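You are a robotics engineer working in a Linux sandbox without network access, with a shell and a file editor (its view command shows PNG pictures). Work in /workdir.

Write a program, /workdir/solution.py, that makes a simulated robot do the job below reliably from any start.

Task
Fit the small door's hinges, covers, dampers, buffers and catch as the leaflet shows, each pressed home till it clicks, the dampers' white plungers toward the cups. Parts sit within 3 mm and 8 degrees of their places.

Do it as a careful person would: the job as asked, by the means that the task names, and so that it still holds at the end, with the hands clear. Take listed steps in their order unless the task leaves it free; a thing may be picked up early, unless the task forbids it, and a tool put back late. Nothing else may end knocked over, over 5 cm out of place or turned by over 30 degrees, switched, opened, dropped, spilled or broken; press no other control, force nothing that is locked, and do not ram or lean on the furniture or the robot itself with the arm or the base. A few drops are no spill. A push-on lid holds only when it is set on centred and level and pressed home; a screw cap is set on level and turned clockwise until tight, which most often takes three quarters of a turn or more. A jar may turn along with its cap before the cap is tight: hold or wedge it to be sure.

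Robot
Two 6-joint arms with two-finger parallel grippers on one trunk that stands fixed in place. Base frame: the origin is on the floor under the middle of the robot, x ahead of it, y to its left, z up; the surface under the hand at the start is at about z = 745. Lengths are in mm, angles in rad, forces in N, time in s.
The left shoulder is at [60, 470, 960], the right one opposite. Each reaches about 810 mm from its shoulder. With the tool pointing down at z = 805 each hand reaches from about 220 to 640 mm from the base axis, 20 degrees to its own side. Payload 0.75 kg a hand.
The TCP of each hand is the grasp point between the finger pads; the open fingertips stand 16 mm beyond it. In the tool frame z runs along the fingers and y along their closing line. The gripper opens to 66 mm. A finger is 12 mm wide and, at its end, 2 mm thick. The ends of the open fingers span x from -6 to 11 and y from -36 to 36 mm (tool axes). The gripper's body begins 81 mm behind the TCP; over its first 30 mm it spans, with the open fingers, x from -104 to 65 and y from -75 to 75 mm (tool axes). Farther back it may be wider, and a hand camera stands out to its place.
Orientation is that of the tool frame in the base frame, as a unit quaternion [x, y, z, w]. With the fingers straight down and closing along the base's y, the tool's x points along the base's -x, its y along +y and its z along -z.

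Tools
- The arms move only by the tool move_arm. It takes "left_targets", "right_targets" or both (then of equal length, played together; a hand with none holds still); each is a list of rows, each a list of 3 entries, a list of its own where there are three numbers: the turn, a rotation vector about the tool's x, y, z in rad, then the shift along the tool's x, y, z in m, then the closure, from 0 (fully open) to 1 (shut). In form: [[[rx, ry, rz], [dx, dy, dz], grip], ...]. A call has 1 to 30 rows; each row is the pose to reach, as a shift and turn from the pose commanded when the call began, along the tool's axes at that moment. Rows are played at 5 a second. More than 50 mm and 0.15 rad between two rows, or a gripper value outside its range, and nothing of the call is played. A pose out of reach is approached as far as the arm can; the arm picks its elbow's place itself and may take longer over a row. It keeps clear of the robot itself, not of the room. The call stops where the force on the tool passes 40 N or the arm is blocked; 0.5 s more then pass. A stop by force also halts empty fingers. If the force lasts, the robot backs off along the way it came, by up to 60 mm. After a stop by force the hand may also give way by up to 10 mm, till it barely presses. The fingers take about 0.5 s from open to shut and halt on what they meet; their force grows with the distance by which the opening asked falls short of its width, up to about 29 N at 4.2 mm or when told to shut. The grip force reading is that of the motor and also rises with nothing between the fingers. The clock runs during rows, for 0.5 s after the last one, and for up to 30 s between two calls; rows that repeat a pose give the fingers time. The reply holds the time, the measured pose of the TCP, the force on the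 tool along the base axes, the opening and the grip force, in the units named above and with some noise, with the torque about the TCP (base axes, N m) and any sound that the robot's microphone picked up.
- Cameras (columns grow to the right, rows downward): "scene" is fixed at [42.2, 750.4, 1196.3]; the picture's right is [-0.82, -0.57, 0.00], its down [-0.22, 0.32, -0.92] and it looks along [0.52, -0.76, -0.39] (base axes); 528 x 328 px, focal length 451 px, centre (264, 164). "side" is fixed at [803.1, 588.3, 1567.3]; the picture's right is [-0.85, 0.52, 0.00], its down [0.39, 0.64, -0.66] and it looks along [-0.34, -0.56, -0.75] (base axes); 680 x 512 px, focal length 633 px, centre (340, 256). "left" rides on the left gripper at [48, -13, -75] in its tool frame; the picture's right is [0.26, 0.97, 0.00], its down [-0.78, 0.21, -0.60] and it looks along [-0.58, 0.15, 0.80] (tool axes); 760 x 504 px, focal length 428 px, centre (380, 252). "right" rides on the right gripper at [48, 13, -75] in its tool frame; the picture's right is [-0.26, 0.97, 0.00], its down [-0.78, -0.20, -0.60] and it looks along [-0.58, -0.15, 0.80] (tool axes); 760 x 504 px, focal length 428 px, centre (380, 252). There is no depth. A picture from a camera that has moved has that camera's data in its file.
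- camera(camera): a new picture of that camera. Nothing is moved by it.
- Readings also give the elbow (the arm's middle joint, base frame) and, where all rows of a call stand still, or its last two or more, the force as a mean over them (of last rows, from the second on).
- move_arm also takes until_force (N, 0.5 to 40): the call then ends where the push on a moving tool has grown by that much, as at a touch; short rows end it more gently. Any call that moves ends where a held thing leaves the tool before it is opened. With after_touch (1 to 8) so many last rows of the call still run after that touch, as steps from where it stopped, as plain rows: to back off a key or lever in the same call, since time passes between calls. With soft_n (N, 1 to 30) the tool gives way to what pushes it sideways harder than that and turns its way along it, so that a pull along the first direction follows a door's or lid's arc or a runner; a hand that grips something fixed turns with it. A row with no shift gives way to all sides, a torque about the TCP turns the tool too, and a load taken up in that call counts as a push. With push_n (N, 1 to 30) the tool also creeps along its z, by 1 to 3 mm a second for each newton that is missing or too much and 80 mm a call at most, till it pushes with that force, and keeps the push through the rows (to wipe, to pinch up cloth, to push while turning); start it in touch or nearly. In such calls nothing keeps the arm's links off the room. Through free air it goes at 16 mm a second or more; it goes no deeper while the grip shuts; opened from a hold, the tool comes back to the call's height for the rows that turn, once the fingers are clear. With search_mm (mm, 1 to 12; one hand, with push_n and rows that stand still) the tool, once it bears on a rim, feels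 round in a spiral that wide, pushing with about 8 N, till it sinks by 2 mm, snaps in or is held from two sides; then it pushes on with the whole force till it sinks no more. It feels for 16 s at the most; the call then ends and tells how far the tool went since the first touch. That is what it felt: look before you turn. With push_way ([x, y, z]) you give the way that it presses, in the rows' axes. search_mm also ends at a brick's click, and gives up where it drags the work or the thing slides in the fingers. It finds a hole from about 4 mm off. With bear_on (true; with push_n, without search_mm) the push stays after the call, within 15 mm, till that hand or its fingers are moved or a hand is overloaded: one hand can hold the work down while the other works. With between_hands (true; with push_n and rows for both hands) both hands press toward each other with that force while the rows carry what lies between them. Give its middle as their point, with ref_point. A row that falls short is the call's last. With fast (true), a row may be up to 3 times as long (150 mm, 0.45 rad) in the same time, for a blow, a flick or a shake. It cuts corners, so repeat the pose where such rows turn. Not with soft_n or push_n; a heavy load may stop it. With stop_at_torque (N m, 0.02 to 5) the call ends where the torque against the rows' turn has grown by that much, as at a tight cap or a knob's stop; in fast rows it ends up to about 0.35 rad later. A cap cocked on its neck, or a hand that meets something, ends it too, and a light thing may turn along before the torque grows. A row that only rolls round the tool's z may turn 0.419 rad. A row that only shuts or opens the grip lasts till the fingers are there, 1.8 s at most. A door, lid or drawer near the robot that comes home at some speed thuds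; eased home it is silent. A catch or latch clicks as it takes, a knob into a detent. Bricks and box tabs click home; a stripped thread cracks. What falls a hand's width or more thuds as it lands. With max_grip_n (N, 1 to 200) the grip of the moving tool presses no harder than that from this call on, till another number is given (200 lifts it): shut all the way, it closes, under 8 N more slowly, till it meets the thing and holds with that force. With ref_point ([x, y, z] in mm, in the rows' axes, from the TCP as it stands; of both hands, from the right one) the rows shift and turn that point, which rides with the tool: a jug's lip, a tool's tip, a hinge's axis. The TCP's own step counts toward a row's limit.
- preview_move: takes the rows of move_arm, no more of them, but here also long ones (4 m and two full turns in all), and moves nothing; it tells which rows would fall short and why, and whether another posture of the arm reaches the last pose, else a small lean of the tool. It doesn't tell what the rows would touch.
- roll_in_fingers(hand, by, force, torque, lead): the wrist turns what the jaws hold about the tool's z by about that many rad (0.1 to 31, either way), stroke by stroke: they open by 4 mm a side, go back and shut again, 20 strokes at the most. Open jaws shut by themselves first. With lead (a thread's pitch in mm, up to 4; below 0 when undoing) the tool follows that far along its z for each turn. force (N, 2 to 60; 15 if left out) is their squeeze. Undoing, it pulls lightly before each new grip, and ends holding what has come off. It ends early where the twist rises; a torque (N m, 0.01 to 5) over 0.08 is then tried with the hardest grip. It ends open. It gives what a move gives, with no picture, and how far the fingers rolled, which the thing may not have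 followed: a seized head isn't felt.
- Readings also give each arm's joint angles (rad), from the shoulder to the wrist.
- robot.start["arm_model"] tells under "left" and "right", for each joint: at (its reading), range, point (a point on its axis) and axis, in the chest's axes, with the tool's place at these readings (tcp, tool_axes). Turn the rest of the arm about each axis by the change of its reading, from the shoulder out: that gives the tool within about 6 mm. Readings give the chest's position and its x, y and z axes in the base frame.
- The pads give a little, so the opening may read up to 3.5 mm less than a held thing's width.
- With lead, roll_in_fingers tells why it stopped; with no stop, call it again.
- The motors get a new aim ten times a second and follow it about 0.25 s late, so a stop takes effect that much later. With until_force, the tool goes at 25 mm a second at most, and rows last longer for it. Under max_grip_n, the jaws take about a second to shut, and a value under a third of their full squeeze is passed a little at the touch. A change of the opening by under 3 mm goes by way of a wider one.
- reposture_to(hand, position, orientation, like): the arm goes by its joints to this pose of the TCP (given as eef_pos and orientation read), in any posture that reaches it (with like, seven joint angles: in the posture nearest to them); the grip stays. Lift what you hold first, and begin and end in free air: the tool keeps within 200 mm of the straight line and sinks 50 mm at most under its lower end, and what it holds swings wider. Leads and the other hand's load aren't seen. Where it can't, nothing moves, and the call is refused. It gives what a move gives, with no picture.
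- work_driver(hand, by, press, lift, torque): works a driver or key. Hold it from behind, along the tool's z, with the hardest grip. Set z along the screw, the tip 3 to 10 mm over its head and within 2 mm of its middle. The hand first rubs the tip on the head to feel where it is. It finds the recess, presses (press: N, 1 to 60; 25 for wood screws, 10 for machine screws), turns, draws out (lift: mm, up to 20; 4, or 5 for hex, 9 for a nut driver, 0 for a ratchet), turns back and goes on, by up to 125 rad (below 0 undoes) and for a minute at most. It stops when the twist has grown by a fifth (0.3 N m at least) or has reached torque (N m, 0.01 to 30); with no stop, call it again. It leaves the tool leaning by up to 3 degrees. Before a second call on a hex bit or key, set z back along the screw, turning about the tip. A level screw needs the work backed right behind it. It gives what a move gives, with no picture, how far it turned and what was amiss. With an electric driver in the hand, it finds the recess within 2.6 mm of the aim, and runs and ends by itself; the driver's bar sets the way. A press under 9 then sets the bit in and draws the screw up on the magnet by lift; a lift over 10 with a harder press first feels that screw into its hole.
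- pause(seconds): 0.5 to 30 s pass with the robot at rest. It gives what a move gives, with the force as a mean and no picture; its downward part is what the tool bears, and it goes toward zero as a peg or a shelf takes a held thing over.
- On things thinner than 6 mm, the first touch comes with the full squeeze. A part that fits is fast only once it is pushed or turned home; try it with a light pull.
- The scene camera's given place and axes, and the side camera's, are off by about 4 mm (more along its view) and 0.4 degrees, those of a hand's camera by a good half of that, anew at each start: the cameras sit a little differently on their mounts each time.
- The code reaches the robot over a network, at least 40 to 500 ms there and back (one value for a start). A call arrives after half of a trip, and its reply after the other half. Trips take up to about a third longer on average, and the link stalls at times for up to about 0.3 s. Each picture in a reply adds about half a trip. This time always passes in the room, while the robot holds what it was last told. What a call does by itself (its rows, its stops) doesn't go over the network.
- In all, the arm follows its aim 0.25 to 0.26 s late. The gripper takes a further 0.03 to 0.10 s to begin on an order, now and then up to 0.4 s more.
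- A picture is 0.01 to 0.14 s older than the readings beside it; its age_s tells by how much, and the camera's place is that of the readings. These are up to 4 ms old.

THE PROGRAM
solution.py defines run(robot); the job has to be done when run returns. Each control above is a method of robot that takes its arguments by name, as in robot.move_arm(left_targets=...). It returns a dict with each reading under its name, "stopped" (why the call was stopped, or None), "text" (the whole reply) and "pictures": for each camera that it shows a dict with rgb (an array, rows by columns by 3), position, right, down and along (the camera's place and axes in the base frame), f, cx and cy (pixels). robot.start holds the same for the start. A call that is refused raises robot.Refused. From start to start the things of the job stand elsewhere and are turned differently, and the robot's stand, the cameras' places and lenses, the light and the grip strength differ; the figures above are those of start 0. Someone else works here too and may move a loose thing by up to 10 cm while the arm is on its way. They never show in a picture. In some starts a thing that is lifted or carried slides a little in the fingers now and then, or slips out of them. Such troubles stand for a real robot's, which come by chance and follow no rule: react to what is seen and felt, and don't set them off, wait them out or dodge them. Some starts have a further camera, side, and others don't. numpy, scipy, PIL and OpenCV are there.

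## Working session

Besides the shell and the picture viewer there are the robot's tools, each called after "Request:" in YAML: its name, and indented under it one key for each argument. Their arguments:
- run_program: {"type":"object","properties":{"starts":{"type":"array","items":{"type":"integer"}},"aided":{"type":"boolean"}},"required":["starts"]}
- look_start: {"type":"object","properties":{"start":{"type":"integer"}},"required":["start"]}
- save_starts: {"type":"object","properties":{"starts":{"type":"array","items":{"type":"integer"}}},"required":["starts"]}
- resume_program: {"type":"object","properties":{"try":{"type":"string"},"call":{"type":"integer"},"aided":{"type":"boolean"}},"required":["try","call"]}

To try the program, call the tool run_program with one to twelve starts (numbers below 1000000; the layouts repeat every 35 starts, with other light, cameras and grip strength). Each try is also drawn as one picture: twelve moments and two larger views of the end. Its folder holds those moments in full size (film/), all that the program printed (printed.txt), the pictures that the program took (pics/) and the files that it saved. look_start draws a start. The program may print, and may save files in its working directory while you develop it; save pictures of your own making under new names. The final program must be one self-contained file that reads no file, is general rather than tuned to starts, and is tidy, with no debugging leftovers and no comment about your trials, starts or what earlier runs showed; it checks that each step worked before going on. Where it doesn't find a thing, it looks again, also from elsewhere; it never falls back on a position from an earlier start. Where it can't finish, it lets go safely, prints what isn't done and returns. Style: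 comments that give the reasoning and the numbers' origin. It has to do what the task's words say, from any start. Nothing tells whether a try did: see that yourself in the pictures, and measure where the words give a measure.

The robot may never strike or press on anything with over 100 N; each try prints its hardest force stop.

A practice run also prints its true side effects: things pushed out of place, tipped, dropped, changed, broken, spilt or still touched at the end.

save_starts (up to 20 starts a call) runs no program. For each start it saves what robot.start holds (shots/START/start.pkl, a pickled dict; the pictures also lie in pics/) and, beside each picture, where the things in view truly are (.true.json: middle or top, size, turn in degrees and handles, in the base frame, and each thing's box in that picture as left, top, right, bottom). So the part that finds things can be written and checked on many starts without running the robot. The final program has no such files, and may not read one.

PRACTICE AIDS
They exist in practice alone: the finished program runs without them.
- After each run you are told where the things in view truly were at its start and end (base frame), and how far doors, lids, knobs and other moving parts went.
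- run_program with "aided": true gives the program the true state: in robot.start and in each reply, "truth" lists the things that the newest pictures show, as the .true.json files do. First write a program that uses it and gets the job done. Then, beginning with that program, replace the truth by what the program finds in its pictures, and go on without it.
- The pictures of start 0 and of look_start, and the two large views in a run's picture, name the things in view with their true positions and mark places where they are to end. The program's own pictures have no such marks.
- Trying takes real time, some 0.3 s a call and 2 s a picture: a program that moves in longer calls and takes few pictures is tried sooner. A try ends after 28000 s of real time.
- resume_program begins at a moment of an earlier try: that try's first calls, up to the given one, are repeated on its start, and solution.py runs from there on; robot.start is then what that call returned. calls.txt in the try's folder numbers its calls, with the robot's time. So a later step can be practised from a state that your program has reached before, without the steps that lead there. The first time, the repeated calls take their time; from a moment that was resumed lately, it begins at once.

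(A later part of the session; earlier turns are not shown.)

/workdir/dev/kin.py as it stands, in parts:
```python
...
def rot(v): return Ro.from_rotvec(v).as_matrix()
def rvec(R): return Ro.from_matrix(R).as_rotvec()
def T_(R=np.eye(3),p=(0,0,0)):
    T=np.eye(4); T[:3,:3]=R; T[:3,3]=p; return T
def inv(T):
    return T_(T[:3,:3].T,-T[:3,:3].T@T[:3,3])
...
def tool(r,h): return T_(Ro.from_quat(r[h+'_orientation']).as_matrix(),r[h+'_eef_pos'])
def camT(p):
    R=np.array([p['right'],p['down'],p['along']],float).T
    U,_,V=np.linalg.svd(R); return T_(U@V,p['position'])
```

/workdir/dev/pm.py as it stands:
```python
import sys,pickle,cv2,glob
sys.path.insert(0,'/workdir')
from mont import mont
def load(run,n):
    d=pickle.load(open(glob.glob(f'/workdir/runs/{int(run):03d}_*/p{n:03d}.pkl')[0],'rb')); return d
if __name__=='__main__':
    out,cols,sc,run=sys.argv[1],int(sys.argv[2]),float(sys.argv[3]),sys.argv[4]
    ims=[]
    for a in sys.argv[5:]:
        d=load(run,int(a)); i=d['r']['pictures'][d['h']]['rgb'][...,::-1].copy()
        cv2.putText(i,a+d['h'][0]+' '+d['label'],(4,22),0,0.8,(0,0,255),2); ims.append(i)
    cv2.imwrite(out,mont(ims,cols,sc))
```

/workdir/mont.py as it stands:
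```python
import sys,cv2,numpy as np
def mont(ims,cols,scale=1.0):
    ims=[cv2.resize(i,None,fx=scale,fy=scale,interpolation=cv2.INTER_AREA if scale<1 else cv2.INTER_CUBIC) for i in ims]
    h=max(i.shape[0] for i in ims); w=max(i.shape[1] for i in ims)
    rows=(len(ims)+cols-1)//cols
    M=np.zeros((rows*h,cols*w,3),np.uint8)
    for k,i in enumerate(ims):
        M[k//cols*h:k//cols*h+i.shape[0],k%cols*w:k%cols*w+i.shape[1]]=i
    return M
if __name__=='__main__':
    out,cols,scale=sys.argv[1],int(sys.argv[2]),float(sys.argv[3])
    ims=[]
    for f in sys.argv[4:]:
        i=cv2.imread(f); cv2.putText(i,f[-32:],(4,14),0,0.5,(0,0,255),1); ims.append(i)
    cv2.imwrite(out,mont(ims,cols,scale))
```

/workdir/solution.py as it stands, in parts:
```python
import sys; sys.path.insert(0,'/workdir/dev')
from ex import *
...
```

View /workdir/v/a.png

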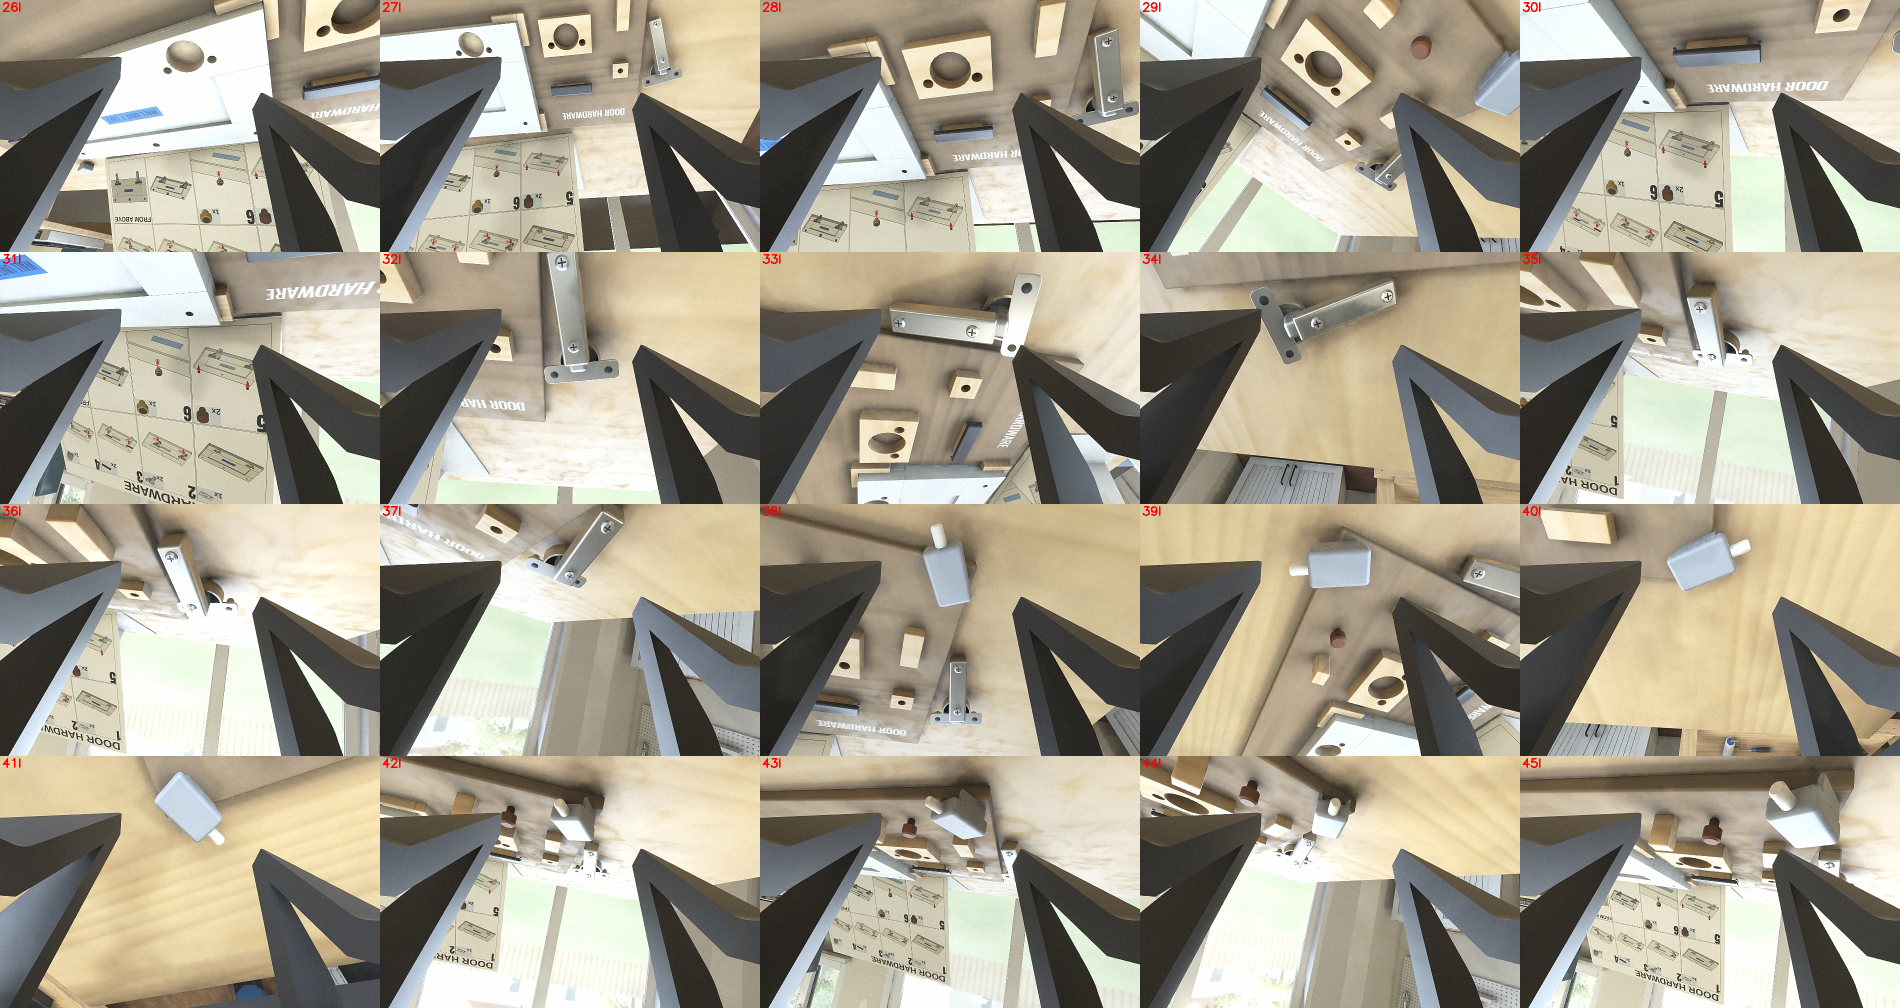

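View /workdir/v/b.png

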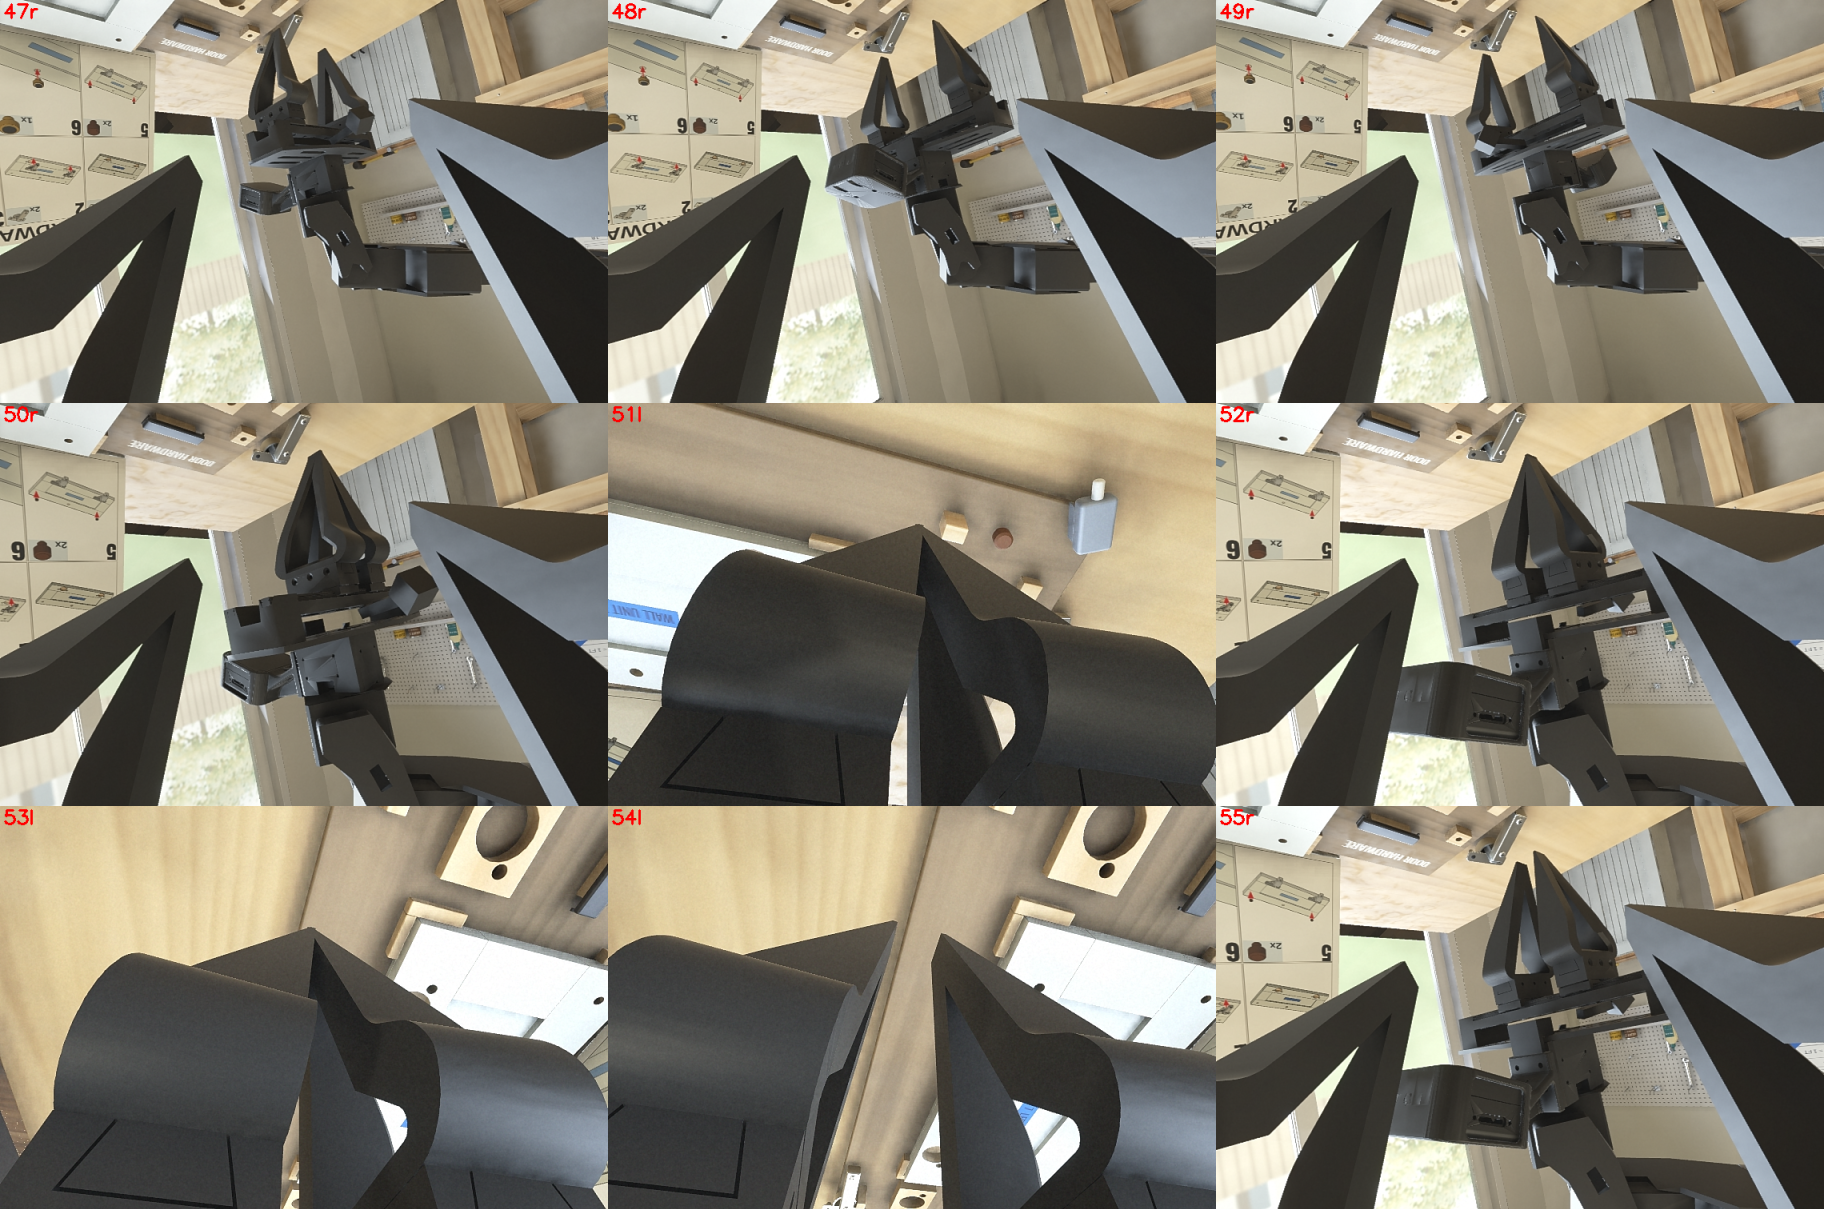

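```bash
cd /workdir; cat > dev/ortho.py <<'E'
import sys; sys.path.insert(0,'/workdir/dev')
from kin import *
import pickle,json,glob,cv2
def truth(s):
    th={}
    for f in glob.glob(f'/workdir/shots/{s}/pics/*.true.json'):
        for t in json.load(open(f))['things']: th[(t['name'],tuple(t['centre']))]=t
    return list(th.values())
def door(s):
    c=np.mean([t['centre'] for t in truth(s) if t['name']=='cup cover'],0); return np.array([c[0]-17,c[1],776.])
def ortho(rgb,C,f,z,xr,yr,sc):
    ys=np.arange(yr[1],yr[0],-1/sc); xs=np.arange(xr[1],xr[0],-1/sc)
    Y,X=np.meshgrid(ys,xs); P=(np.stack([X,Y,0*X+z],-1)-C[:3,3])@C[:3,:3]
    u=f*P[...,0]/P[...,2]+rgb.shape[1]/2-.5; v=f*P[...,1]/P[...,2]+rgb.shape[0]/2-.5
    u[P[...,2]<1]=-99
    return cv2.remap(rgb,u.astype('f4'),v.astype('f4'),cv2.INTER_CUBIC)
def grid(im,xr,yr,sc,step):
    im=im.copy(); o=im.copy()
    for x in range(int(np.ceil(xr[0]/step))*step,int(xr[1])+1,step):
        r=int(round((xr[1]-x)*sc)); cv2.line(o,(0,r),(im.shape[1],r),(255,0,0),1); cv2.putText(im,str(x),(0,r),0,.4,(255,0,0)); cv2.putText(o,str(x),(0,r),0,.4,(255,0,0))
    for y in range(int(np.ceil(yr[0]/step))*step,int(yr[1])+1,step):
        c=int(round((yr[1]-y)*sc)); cv2.line(o,(c,0),(c,im.shape[0]),(255,0,0),1); cv2.putText(im,str(y),(c,10),0,.4,(255,0,0)); cv2.putText(o,str(y),(c,10),0,.4,(255,0,0))
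    return cv2.addWeighted(im,.7,o,.3,0)
if __name__=='__main__':
    xr,yr,sc=(-190,200),(-380,380),2.4
    out=[]
    for z in (0,-12):
        A=[]
        for s in range(35):
            d=pickle.load(open(f'/workdir/shots/{s}/start.pkl','rb')); p=d['pictures']['side']; C=camT(p); C[:3,3]-=door(s)
            A.append(ortho(p['rgb'],C,p['f'],z,xr,yr,sc))
        out.append(grid(np.median(A,0).astype('u1'),xr,yr,sc,20))
    cv2.imwrite('/workdir/v/a.png',out[0][...,::-1]); cv2.imwrite('/workdir/v/b.png',out[1][...,::-1])
E
python3 dev/ortho.py
```

```text
(no output)
```

View /workdir/v/b.png

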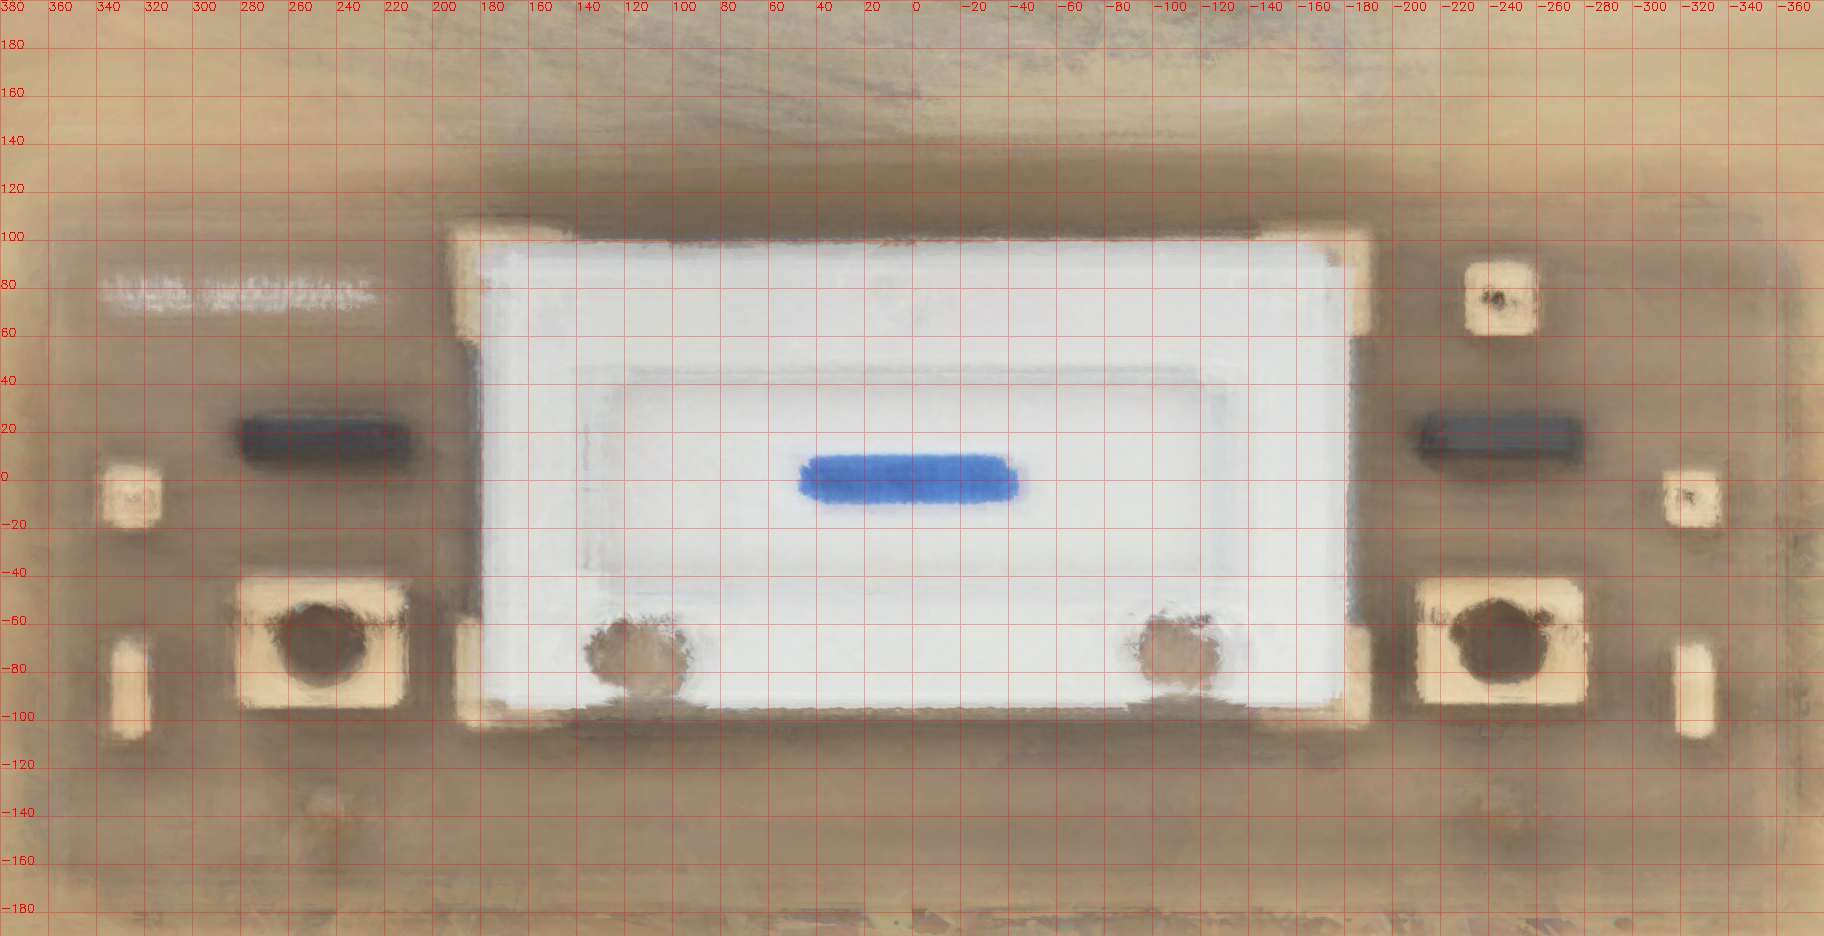

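View /workdir/v/a.png

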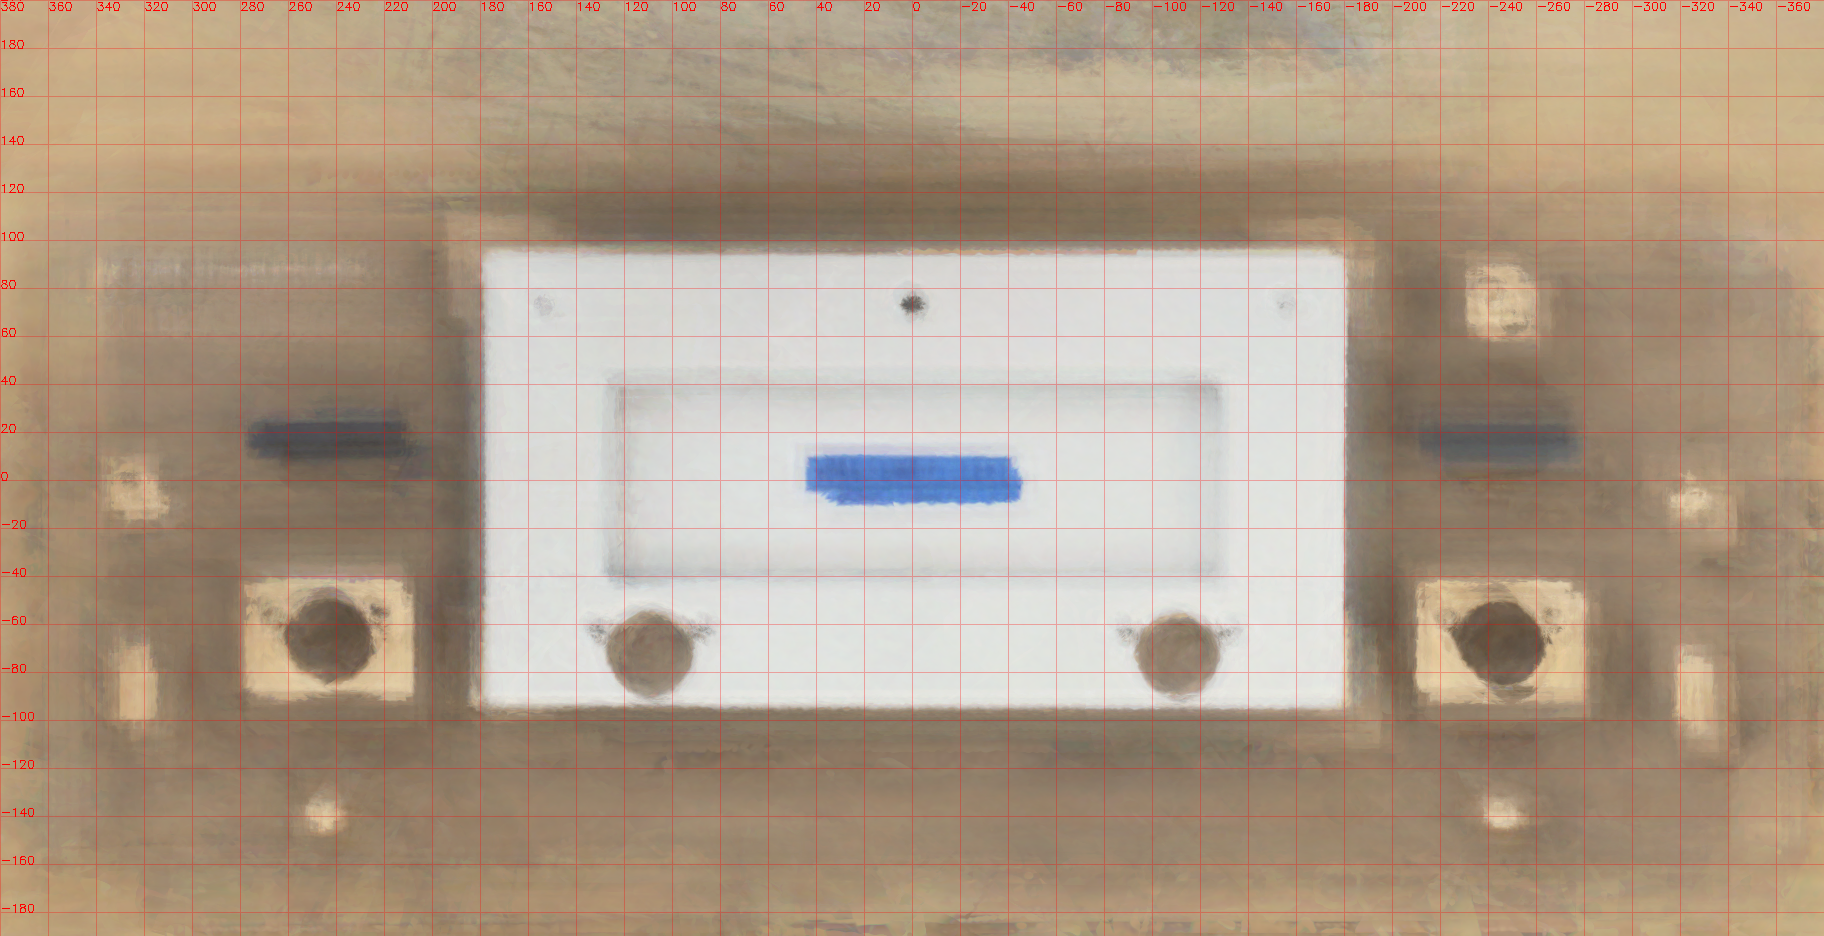

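```bash
cd /workdir; cat > dev/eng.py <<'E'
from kin import *
import cv2
from scipy.spatial import ConvexHull
def box(x0,x1,y0,y1,z0,z1):
    return np.array([[x,y,z] for x in(x0,x1) for y in(y0,y1) for z in(z0,z1)],float)
def circle(x,y,z,r,n=24):
    a=np.arange(n)*2*np.pi/n; return np.c_[x+r*np.cos(a),y+r*np.sin(a),z+0*a]
def lathe(x,y,prof,n=32):
    return np.vstack([circle(x,y,z,r,n) for r,z in prof])
def app(T,P): return P@T[:3,:3].T+T[:3,3]
def unit(v): return v/np.maximum(np.linalg.norm(v,axis=-1,keepdims=True),1e-9)
class Shape:
    def __init__(s):
        s.solids=[];s.planes=[];s.outline=[];s.rows=[];s.tags=[]
    def solid(s,P,outline=False,tone=0):
        e=ConvexHull(P).equations; e=e[np.unique(e.round(3),axis=0,return_index=True)[1]]
        if outline: s.outline.append((len(s.solids),tone))
        s.solids.append(P); s.planes.append(e)
    def line(s,a,b,bright=(0,0,0),shown=(0,0,0),step=2.5,w=1.,n=None):
        a,b=np.array(a,float),np.array(b,float); L=np.linalg.norm(b-a); n=n or max(2,int(round(L,3)/step))
        t=(np.arange(n)[:,None]+.5)/n
        s.rows.append(np.c_[a+t*(b-a),np.tile(np.r_[(b-a)/n,bright,shown,w],(n,1))])
    def ring(s,x,y,z,r,outside=1,n=24,w=1.):
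        U=circle(0,0,0,1,n)
        s.rows.append(np.c_[U*r+[x,y,z],np.cross([0,0,1],U)*2*np.pi*r/n,U*outside,0*U,np.full(n,w)])
    def done(s):
        s.M=np.vstack(s.rows) if s.rows else np.zeros((0,13)); return s
    def hidden(s,P,eye,tol=.25):
        """ray from P to eye passes through a solid"""
        out=np.zeros(len(P),bool); D=eye-P; DD=(D*D).sum(1)
        for V,e in zip(s.solids,s.planes):
            c=V.mean(0); r2=((V-c)**2).sum(1).max()
            t=np.clip(((c-P)*D).sum(1)/DD,0,1)
            i=np.nonzero((((P+t[:,None]*D-c)**2).sum(1)<r2)&~out)[0]
            if not len(i): continue
            a=P[i]@e[:,:3].T+e[:,3]+tol; b=D[i]@e[:,:3].T
            b=np.where(np.abs(b)<1e-9,1e-9,b); t=-a/b
            lo=np.where(b<0,t,0).max(1); hi=np.where(b>0,t,1).min(1)
            out[i]=np.maximum(lo,0)<np.minimum(hi,1)
        return out
    def edges(s,T,f,px=4.):
        """T: shape in camera frame. rows: point, step, bright, shown, w"""
        eye=inv(T)[:3,3]; M=s.M
        M=M[((eye-M[:,:3])*M[:,9:12]).sum(1)>=0]; out=[M]
        for i,tone in s.outline:
            V=s.solids[i]; Q=app(T,V)
            if Q[:,2].min()<8: continue
            u=f*Q[:,:2]/Q[:,2:]; k=cv2.convexHull(u.astype('f4'),returnPoints=False)[:,0]; k2=np.roll(k,-1)
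            L=np.linalg.norm(u[k2]-u[k],axis=1); S=np.r_[0,np.cumsum(L)]; n=max(8,int(S[-1]/px))
            t=(np.arange(n)+.5)*S[-1]/n; j=np.searchsorted(S,t)-1; E=V[k2[j]]-V[k[j]]
            P=V[k[j]]+E*((t-S[j])/L[j])[:,None]
            out.append(np.c_[P,E/L[j,None]*S[-1]/n,unit(V.mean(0)-P)*tone,0*P,np.ones(n)])
        return np.vstack(out)
class View:
    def __init__(s,p,mask=None):
        s.rgb=p['rgb']; s.f=p['f']; s.c=np.array([p['cx'],p['cy']])-.5; s.read=camT(p)
        s.img=cv2.GaussianBlur(s.rgb.astype('f4'),(0,0),.7); s.H,s.W=s.rgb.shape[:2]
        s.free=np.ones((s.H,s.W),bool) if mask is None else ~mask
        s.free[:4]=s.free[-4:]=False; s.free[:,:4]=s.free[:,-4:]=False
        s._ch=None
    def pix(s,Q): return s.f*Q[...,:2]/np.maximum(Q[...,2:],1e-3)+s.c
    def ok(s,u):
        return s.free[np.clip(u[...,1]+.5,0,s.H-1).astype(int),np.clip(u[...,0]+.5,0,s.W-1).astype(int)]
    def samples(s,shape,T,others=(),px=4.):
        M=shape.edges(T,s.f,px); Q=app(T,M[:,:3]); k=(Q[:,2]>10)&s.ok(s.pix(Q)); M=M[k]
        M=M[~shape.hidden(M[:,:3],inv(T)[:3,3])]
        for o,To in others:
            M=M[~o.hidden(app(inv(To)@T,M[:,:3]),inv(To)[:3,3],-1.)]
        Q=app(T,M[:,:3]); u=s.pix(Q); R=T[:3,:3].T
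        t=(s.pix(Q+.01*M[:,3:6]@R)-u)*100; L=np.linalg.norm(t,axis=1); n=unit(t[:,::-1]*[1,-1])
        b=((s.pix(Q+.01*M[:,6:9]@R)-u)*n).sum(1); pol=np.abs(M[:,6:9]).sum(1)>0
        n[b<0]*=-1
        return M[:,:3],u,n,pol,M[:,12]*np.minimum(L/px,1.)
    def find(s,u,n,pol,reach):
        """offset along n of the best edge, and its strength"""
        k=np.arange(-int(reach+2.5),int(reach+2.5)+.1,.5 if reach<5 else 1.).astype('f4')
        X=(u[:,None]+k[None,:,None]*n[:,None]).astype('f4'); t=(n[:,::-1]*[1,-1]).astype('f4')[:,None]
        I=sum(cv2.remap(s.img,X+d*t,None,cv2.INTER_LINEAR,borderMode=cv2.BORDER_REPLICATE) for d in(-1.2,0,1.2))/3
        j=2 if reach<5 else 1; D=(I[:,2*j:]-I[:,:-2*j])/2; k=k[j:-j]
        g=D.mean(2); ch=np.linalg.norm(D-g[...,None],axis=2)
        G=np.hypot(g,1.2*ch); G=np.where(pol[:,None]&(g<0),1.2*ch*(g>-1.2*ch),G)*s.ok(X[:,j:-j])
        A,B,C=G[:,:-2],G[:,1:-1],G[:,2:]; k=k[1:-1]
        S=np.where((B>=A)&(B>C),B/(B+6.)*np.exp(-.5*(k/(.8*reach))**2),0)
        i=S.argmax(1); r=np.arange(len(u)); a,b,c=A[r,i],B[r,i],C[r,i]
        d=k[i]+(k[1]-k[0])*np.clip(.5*(a-c)/np.minimum(a-2*b+c,-1e-6),-.5,.5)
        return d,np.where(S[r,i]>0,b,0)
    def channels(s):
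        if s._ch is None:
            g=cv2.resize(s.img.mean(2),None,fx=.5,fy=.5,interpolation=cv2.INTER_AREA)
            gx,gy=cv2.Scharr(g,-1,1,0)/32,cv2.Scharr(g,-1,0,1)/32; m=np.hypot(gx,gy)+1e-6
            fr=cv2.resize(s.free.astype('f4'),g.shape[::-1])>.99; out=[]
            for a in np.arange(12)*np.pi/6:
                c=np.maximum((gx*np.cos(a)+gy*np.sin(a))/m,0)**8*m*m/(m*m+36)*fr
                c=cv2.GaussianBlur(cv2.dilate(c.astype('f4'),np.ones((3,3))),(0,0),1.5)
                out.append((c-cv2.blur(c,(25,25))*.7)*fr)
            s._ch=np.array(out)
        return s._ch
    def rough(s,Q,n,pol,w):
        """Q (...,N,3) camera points"""
        ch=s.channels(); u=s.pix(Q); o=np.round(np.arctan2(n[:,1],n[:,0])/(np.pi/6)).astype(int)%12
        x=np.clip(u[...,0]/2+.25,0,ch.shape[2]-1).astype(int); y=np.clip(u[...,1]/2+.25,0,ch.shape[1]-1).astype(int)
        v=ch[o,y,x]
        if not pol.all(): v=np.where(pol,v,np.maximum(v,ch[(o+6)%12,y,x]))
        return v@w
def twist(x): return T_(rot(x[:3]),x[3:])
def untwist(T): return np.r_[rvec(T[:3,:3]),T[:3,3]]
def measure(v,shape,T,reach,others=()):
    """rows of the normal equations for a twist in the camera frame"""
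    P,u,n,pol,w=v.samples(shape,T,others)
    if len(P)<3: return np.zeros((0,6)),np.zeros(0),np.zeros(0),np.zeros(0),P
    d,g=v.find(u,n,pol,reach); Q=app(T,P)
    N=np.c_[n,-(n*Q[:,:2]).sum(1)/Q[:,2]]*(v.f/Q[:,2:])
    return np.c_[np.cross(Q,N),N],d,w*g*g/(g*g+9.),w,P
def robust(r,c): return 1/(1+(r/c)**2)**2
def fitcam(v,shape,C,C0,info,reaches=(12,8,5,3,2,2),others=()):
    """C camera in jig frame; info: prior information about twist in camera frame"""
    for reach in reaches:
        T=inv(C); J,d,w,w0,_=measure(v,shape,T,reach,[(o,T@To) for o,To in others])
        x=np.zeros(6); e=untwist(T@C0)
        for c in(1,.6,.4):
            W=w*robust(d-J@x,max(c*reach,.9))*.5
            H=(J.T*W)@J+info; x=np.linalg.solve(H,(J.T*W)@d-info@e)
        C=inv(twist(x)@T)
    r=d-J@x; good=(w*np.exp(-.5*(r/.8)**2)).sum()
    return C,good,good/max(w0.sum(),1),H
def draw(v,items,sc=1,col=(255,0,0)):
    im=cv2.resize(v.rgb,None,fx=sc,fy=sc,interpolation=cv2.INTER_CUBIC)
    for shape,T in items:
        P,u,n,pol,w=v.samples(shape,T)
        for p in (u+.5)*sc-.5: cv2.circle(im,tuple(int(a) for a in p*16),10 if sc<2 else 14,col,-1,cv2.LINE_AA,4)
    return im[...,::-1].copy()
E
cat > dev/jigba.py <<'E'
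import sys; sys.path.insert(0,'/workdir/dev')
from eng import *
from pm import load,mont
import pickle
np.set_printoptions(precision=2,suppress=True,linewidth=170)
P0=dict(dx=95,dy=180,cx=-72.5,cy=110,cr=17.8,wx=-63,wy=22.5,wr=4.2,bx=73,by=153,br=3.5,kx=73,kr=5.2,rx=40,ry=125,
 n0=-93,n1=-41,ny=245,nw=35,nz=-5,nx=-67,ncr=18,nwx=-57.5,nwr=4.5,a0=-146,a1=-134,aw=7,az=6,m0=-108,m1=-68,my=325,mw=7,mz=-9,
 ux=-7,uy=325,uw=11,uz=-9,ur=3.8,tx=75,ty=-245,tw=14,tz=-9,tr=5.5,b0=-173,b1=107,bw=360,bz=-19,lx=10,ly=45,lz=-7,e1=104,e2=189,ez=-9,e3=60,e4=145)
def block(S,x0,x1,y0,y1,z0,z1,nn=None,w=1.,sides=(0,1,2,3)):
    y0,y1=sorted((y0,y1)); x0,x1=sorted((x0,x1)); S.solid(box(x0,x1,y0,y1,z0,z1))
    c=np.array([[x0,y0,z1],[x1,y0,z1],[x1,y1,z1],[x0,y1,z1]],float)
    for i in sides:
        a,b=c[i],c[(i+1)%4]; S.line(a,b,np.cross([0,0,1],unit(b-a)),n=nn[i%2],w=w)
def jig(p):
    g=type('g',(),p); S=Shape()
    block(S,-g.dx,g.dx,-g.dy,g.dy,-19,0,(60,110)); S.ring(g.kx,0,0,g.kr,n=16)
    S.solid(box(g.b0,g.b1,-g.bw,g.bw,-31,g.bz))
    c=np.array([[g.b0,-g.bw,g.bz],[g.b1,-g.bw,g.bz],[g.b1,g.bw,g.bz],[g.b0,g.bw,g.bz]],float)
    for i in range(4):
        a,b=c[i],c[(i+1)%4]; o=np.cross(unit(b-a),[0,0,1]); n=(50,120)[i%2]
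        S.line(a,b,o,-o,n=n,w=.5); S.line(a,b,-o,o,n=n,w=.5)
    c=np.array([[-g.lx,-g.ly,g.lz],[g.lx,-g.ly,g.lz],[g.lx,g.ly,g.lz],[-g.lx,g.ly,g.lz]],float)
    for s in(-1,1):
        for (x,y,z,r,wx,wr) in((g.cx,s*g.cy,0,g.cr,g.wx,g.wr),(g.nx,s*g.ny,g.nz,g.ncr,g.nwx,g.nwr)):
            S.ring(x,y,z,r,n=40)
            for t in(-1,1): S.ring(wx,y+t*g.wy,z,wr,n=12)
        S.ring(g.bx,s*g.by,0,g.br,n=12)
        block(S,g.n0,g.n1,s*g.ny-g.nw,s*g.ny+g.nw,-19,g.nz,(20,28))
        block(S,g.a0,g.a1,s*g.ny-g.aw,s*g.ny+g.aw,-19,g.az,(5,5))
        block(S,g.m0,g.m1,s*g.my-g.mw,s*g.my+g.mw,-19,g.mz,(16,5))
        block(S,g.ux-g.uw,g.ux+g.uw,s*g.uy-g.uw,s*g.uy+g.uw,-19,g.uz,(9,9)); S.ring(g.ux,s*g.uy,g.uz,g.ur,n=12)
        S.line([s*g.rx,-g.ry,0],[s*g.rx,g.ry,0],[s,0,0],[-s,0,0],n=60,w=.5)
        S.line([-g.rx,s*g.ry,0],[g.rx,s*g.ry,0],[0,s,0],[0,-s,0],n=20,w=.5)
        for t in(-1,1):
            S.line([t*g.e1,s*g.e4,g.ez],[t*g.e1,s*g.e2,g.ez],[-t,0,0],n=16); S.line([t*g.e3,s*g.e2,g.ez],[t*g.e1,s*g.e2,g.ez],[0,-s,0],n=16)
            S.line([t*g.e3,s*181,g.ez],[t*g.e3,s*g.e2,g.ez],[t,0,0],n=3); S.line([t*96,s*g.e4,g.ez],[t*g.e1,s*g.e4,g.ez],[0,s,0],n=3)
    block(S,g.tx-g.tw,g.tx+g.tw,g.ty-g.tw,g.ty+g.tw,-19,g.tz,(11,11)); S.ring(g.tx,g.ty,g.tz,g.tr,n=14)
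    return S.done()
def openmask(h):
    m=np.zeros((504,760),'u1')
    for P in([(0,108),(252,104),(252,170),(75,504),(0,504)],[(520,175),(760,285),(760,504),(560,504),(494,215)]): cv2.fillPoly(m,[np.array(P)],1)
    return (m if h=='left' else m[:,::-1])>0
def locate(v,S,C0,sig=(4,4,4,10,10,10),K=6):
    info=np.diag(1/np.r_[np.radians(sig[:3]),sig[3:]]**2)
    T=inv(C0); M=S.edges(T,v.f); free=v.free; 
    P,u,n,pol,w=v.samples(S,T)
    if len(P)<20: return C0,0,0,info
    Q=app(T,P); a=np.arange(-7,7.1,.7); G=np.radians(np.array(np.meshgrid(a,a,np.arange(-6,6.1,2))).reshape(3,-1).T)
    k=slice(None,None,max(1,len(Q)//250))
    sc=v.rough(np.einsum('gij,nj->gni',rot(G),Q[k]),n[k],pol[k],w[k]); best=None
    for _ in range(K):
        i=sc.argmax(); sc[np.abs((G-G[i])*[1,1,.4]).max(1)<.03]=-1e9
        r=fitcam(v,S,inv(T_(rot(G[i]))@T),C0,info,(12,12,8,5,3,2,2))
        if best is None or r[1]>best[1]: best=r
    return best
if __name__=='__main__':
    S=jig(P0); O=T_(p=[-603,70,-776]); V=[];ims=[]
    for n in range(1,47):
        d=load(5,n); h=d['h']; v=View(d['r']['pictures'][h],openmask(h)); C0=O@v.read
        C,good,fr,H=locate(v,S,C0); v.C=C; v.n=n; v.h=h; v.good=good; v.fr=fr
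        Tt=O@tool(d['r'],h); E=C@inv(C0)@Tt
        print(n,h[0],int(good),round(fr,2),'tcp err',E[:3,3]-Tt[:3,3],'rot',np.degrees(rvec(E[:3,:3]@Tt[:3,:3].T)),'tool',np.degrees(rvec(Tt[:3,:3].T@E[:3,:3])))
        v._ch=None; V.append(v); ims.append(draw(v,[(S,inv(C))]))
    pickle.dump([(v.n,v.C,v.good,v.fr) for v in V],open('/workdir/v/cams5.pkl','wb'))
    cv2.imwrite('/workdir/v/a.png',mont([ims[i] for i in(0,2,3,6,11,26)],3,.85))
E
time python3 dev/jigba.py
```

```text
Traceback (most recent call last):
  File "/workdir/dev/jigba.py", line 61, in <module>
    Tt=O@tool(d['r'],h); E=C@inv(C0)@Tt
         ~~~~^^^^^^^^^^
  File "/workdir/dev/kin.py", line 32, in tool
    def tool(r,h): return T_(Ro.from_quat(r[h+'_orientation']).as_matrix(),r[h+'_eef_pos'])
                                          ~^^^^^^^^^^^^^^^^^^
KeyError: 'right_orientation'

real	0m0.794s
user	0m0.887s
sys	0m0.133s
```

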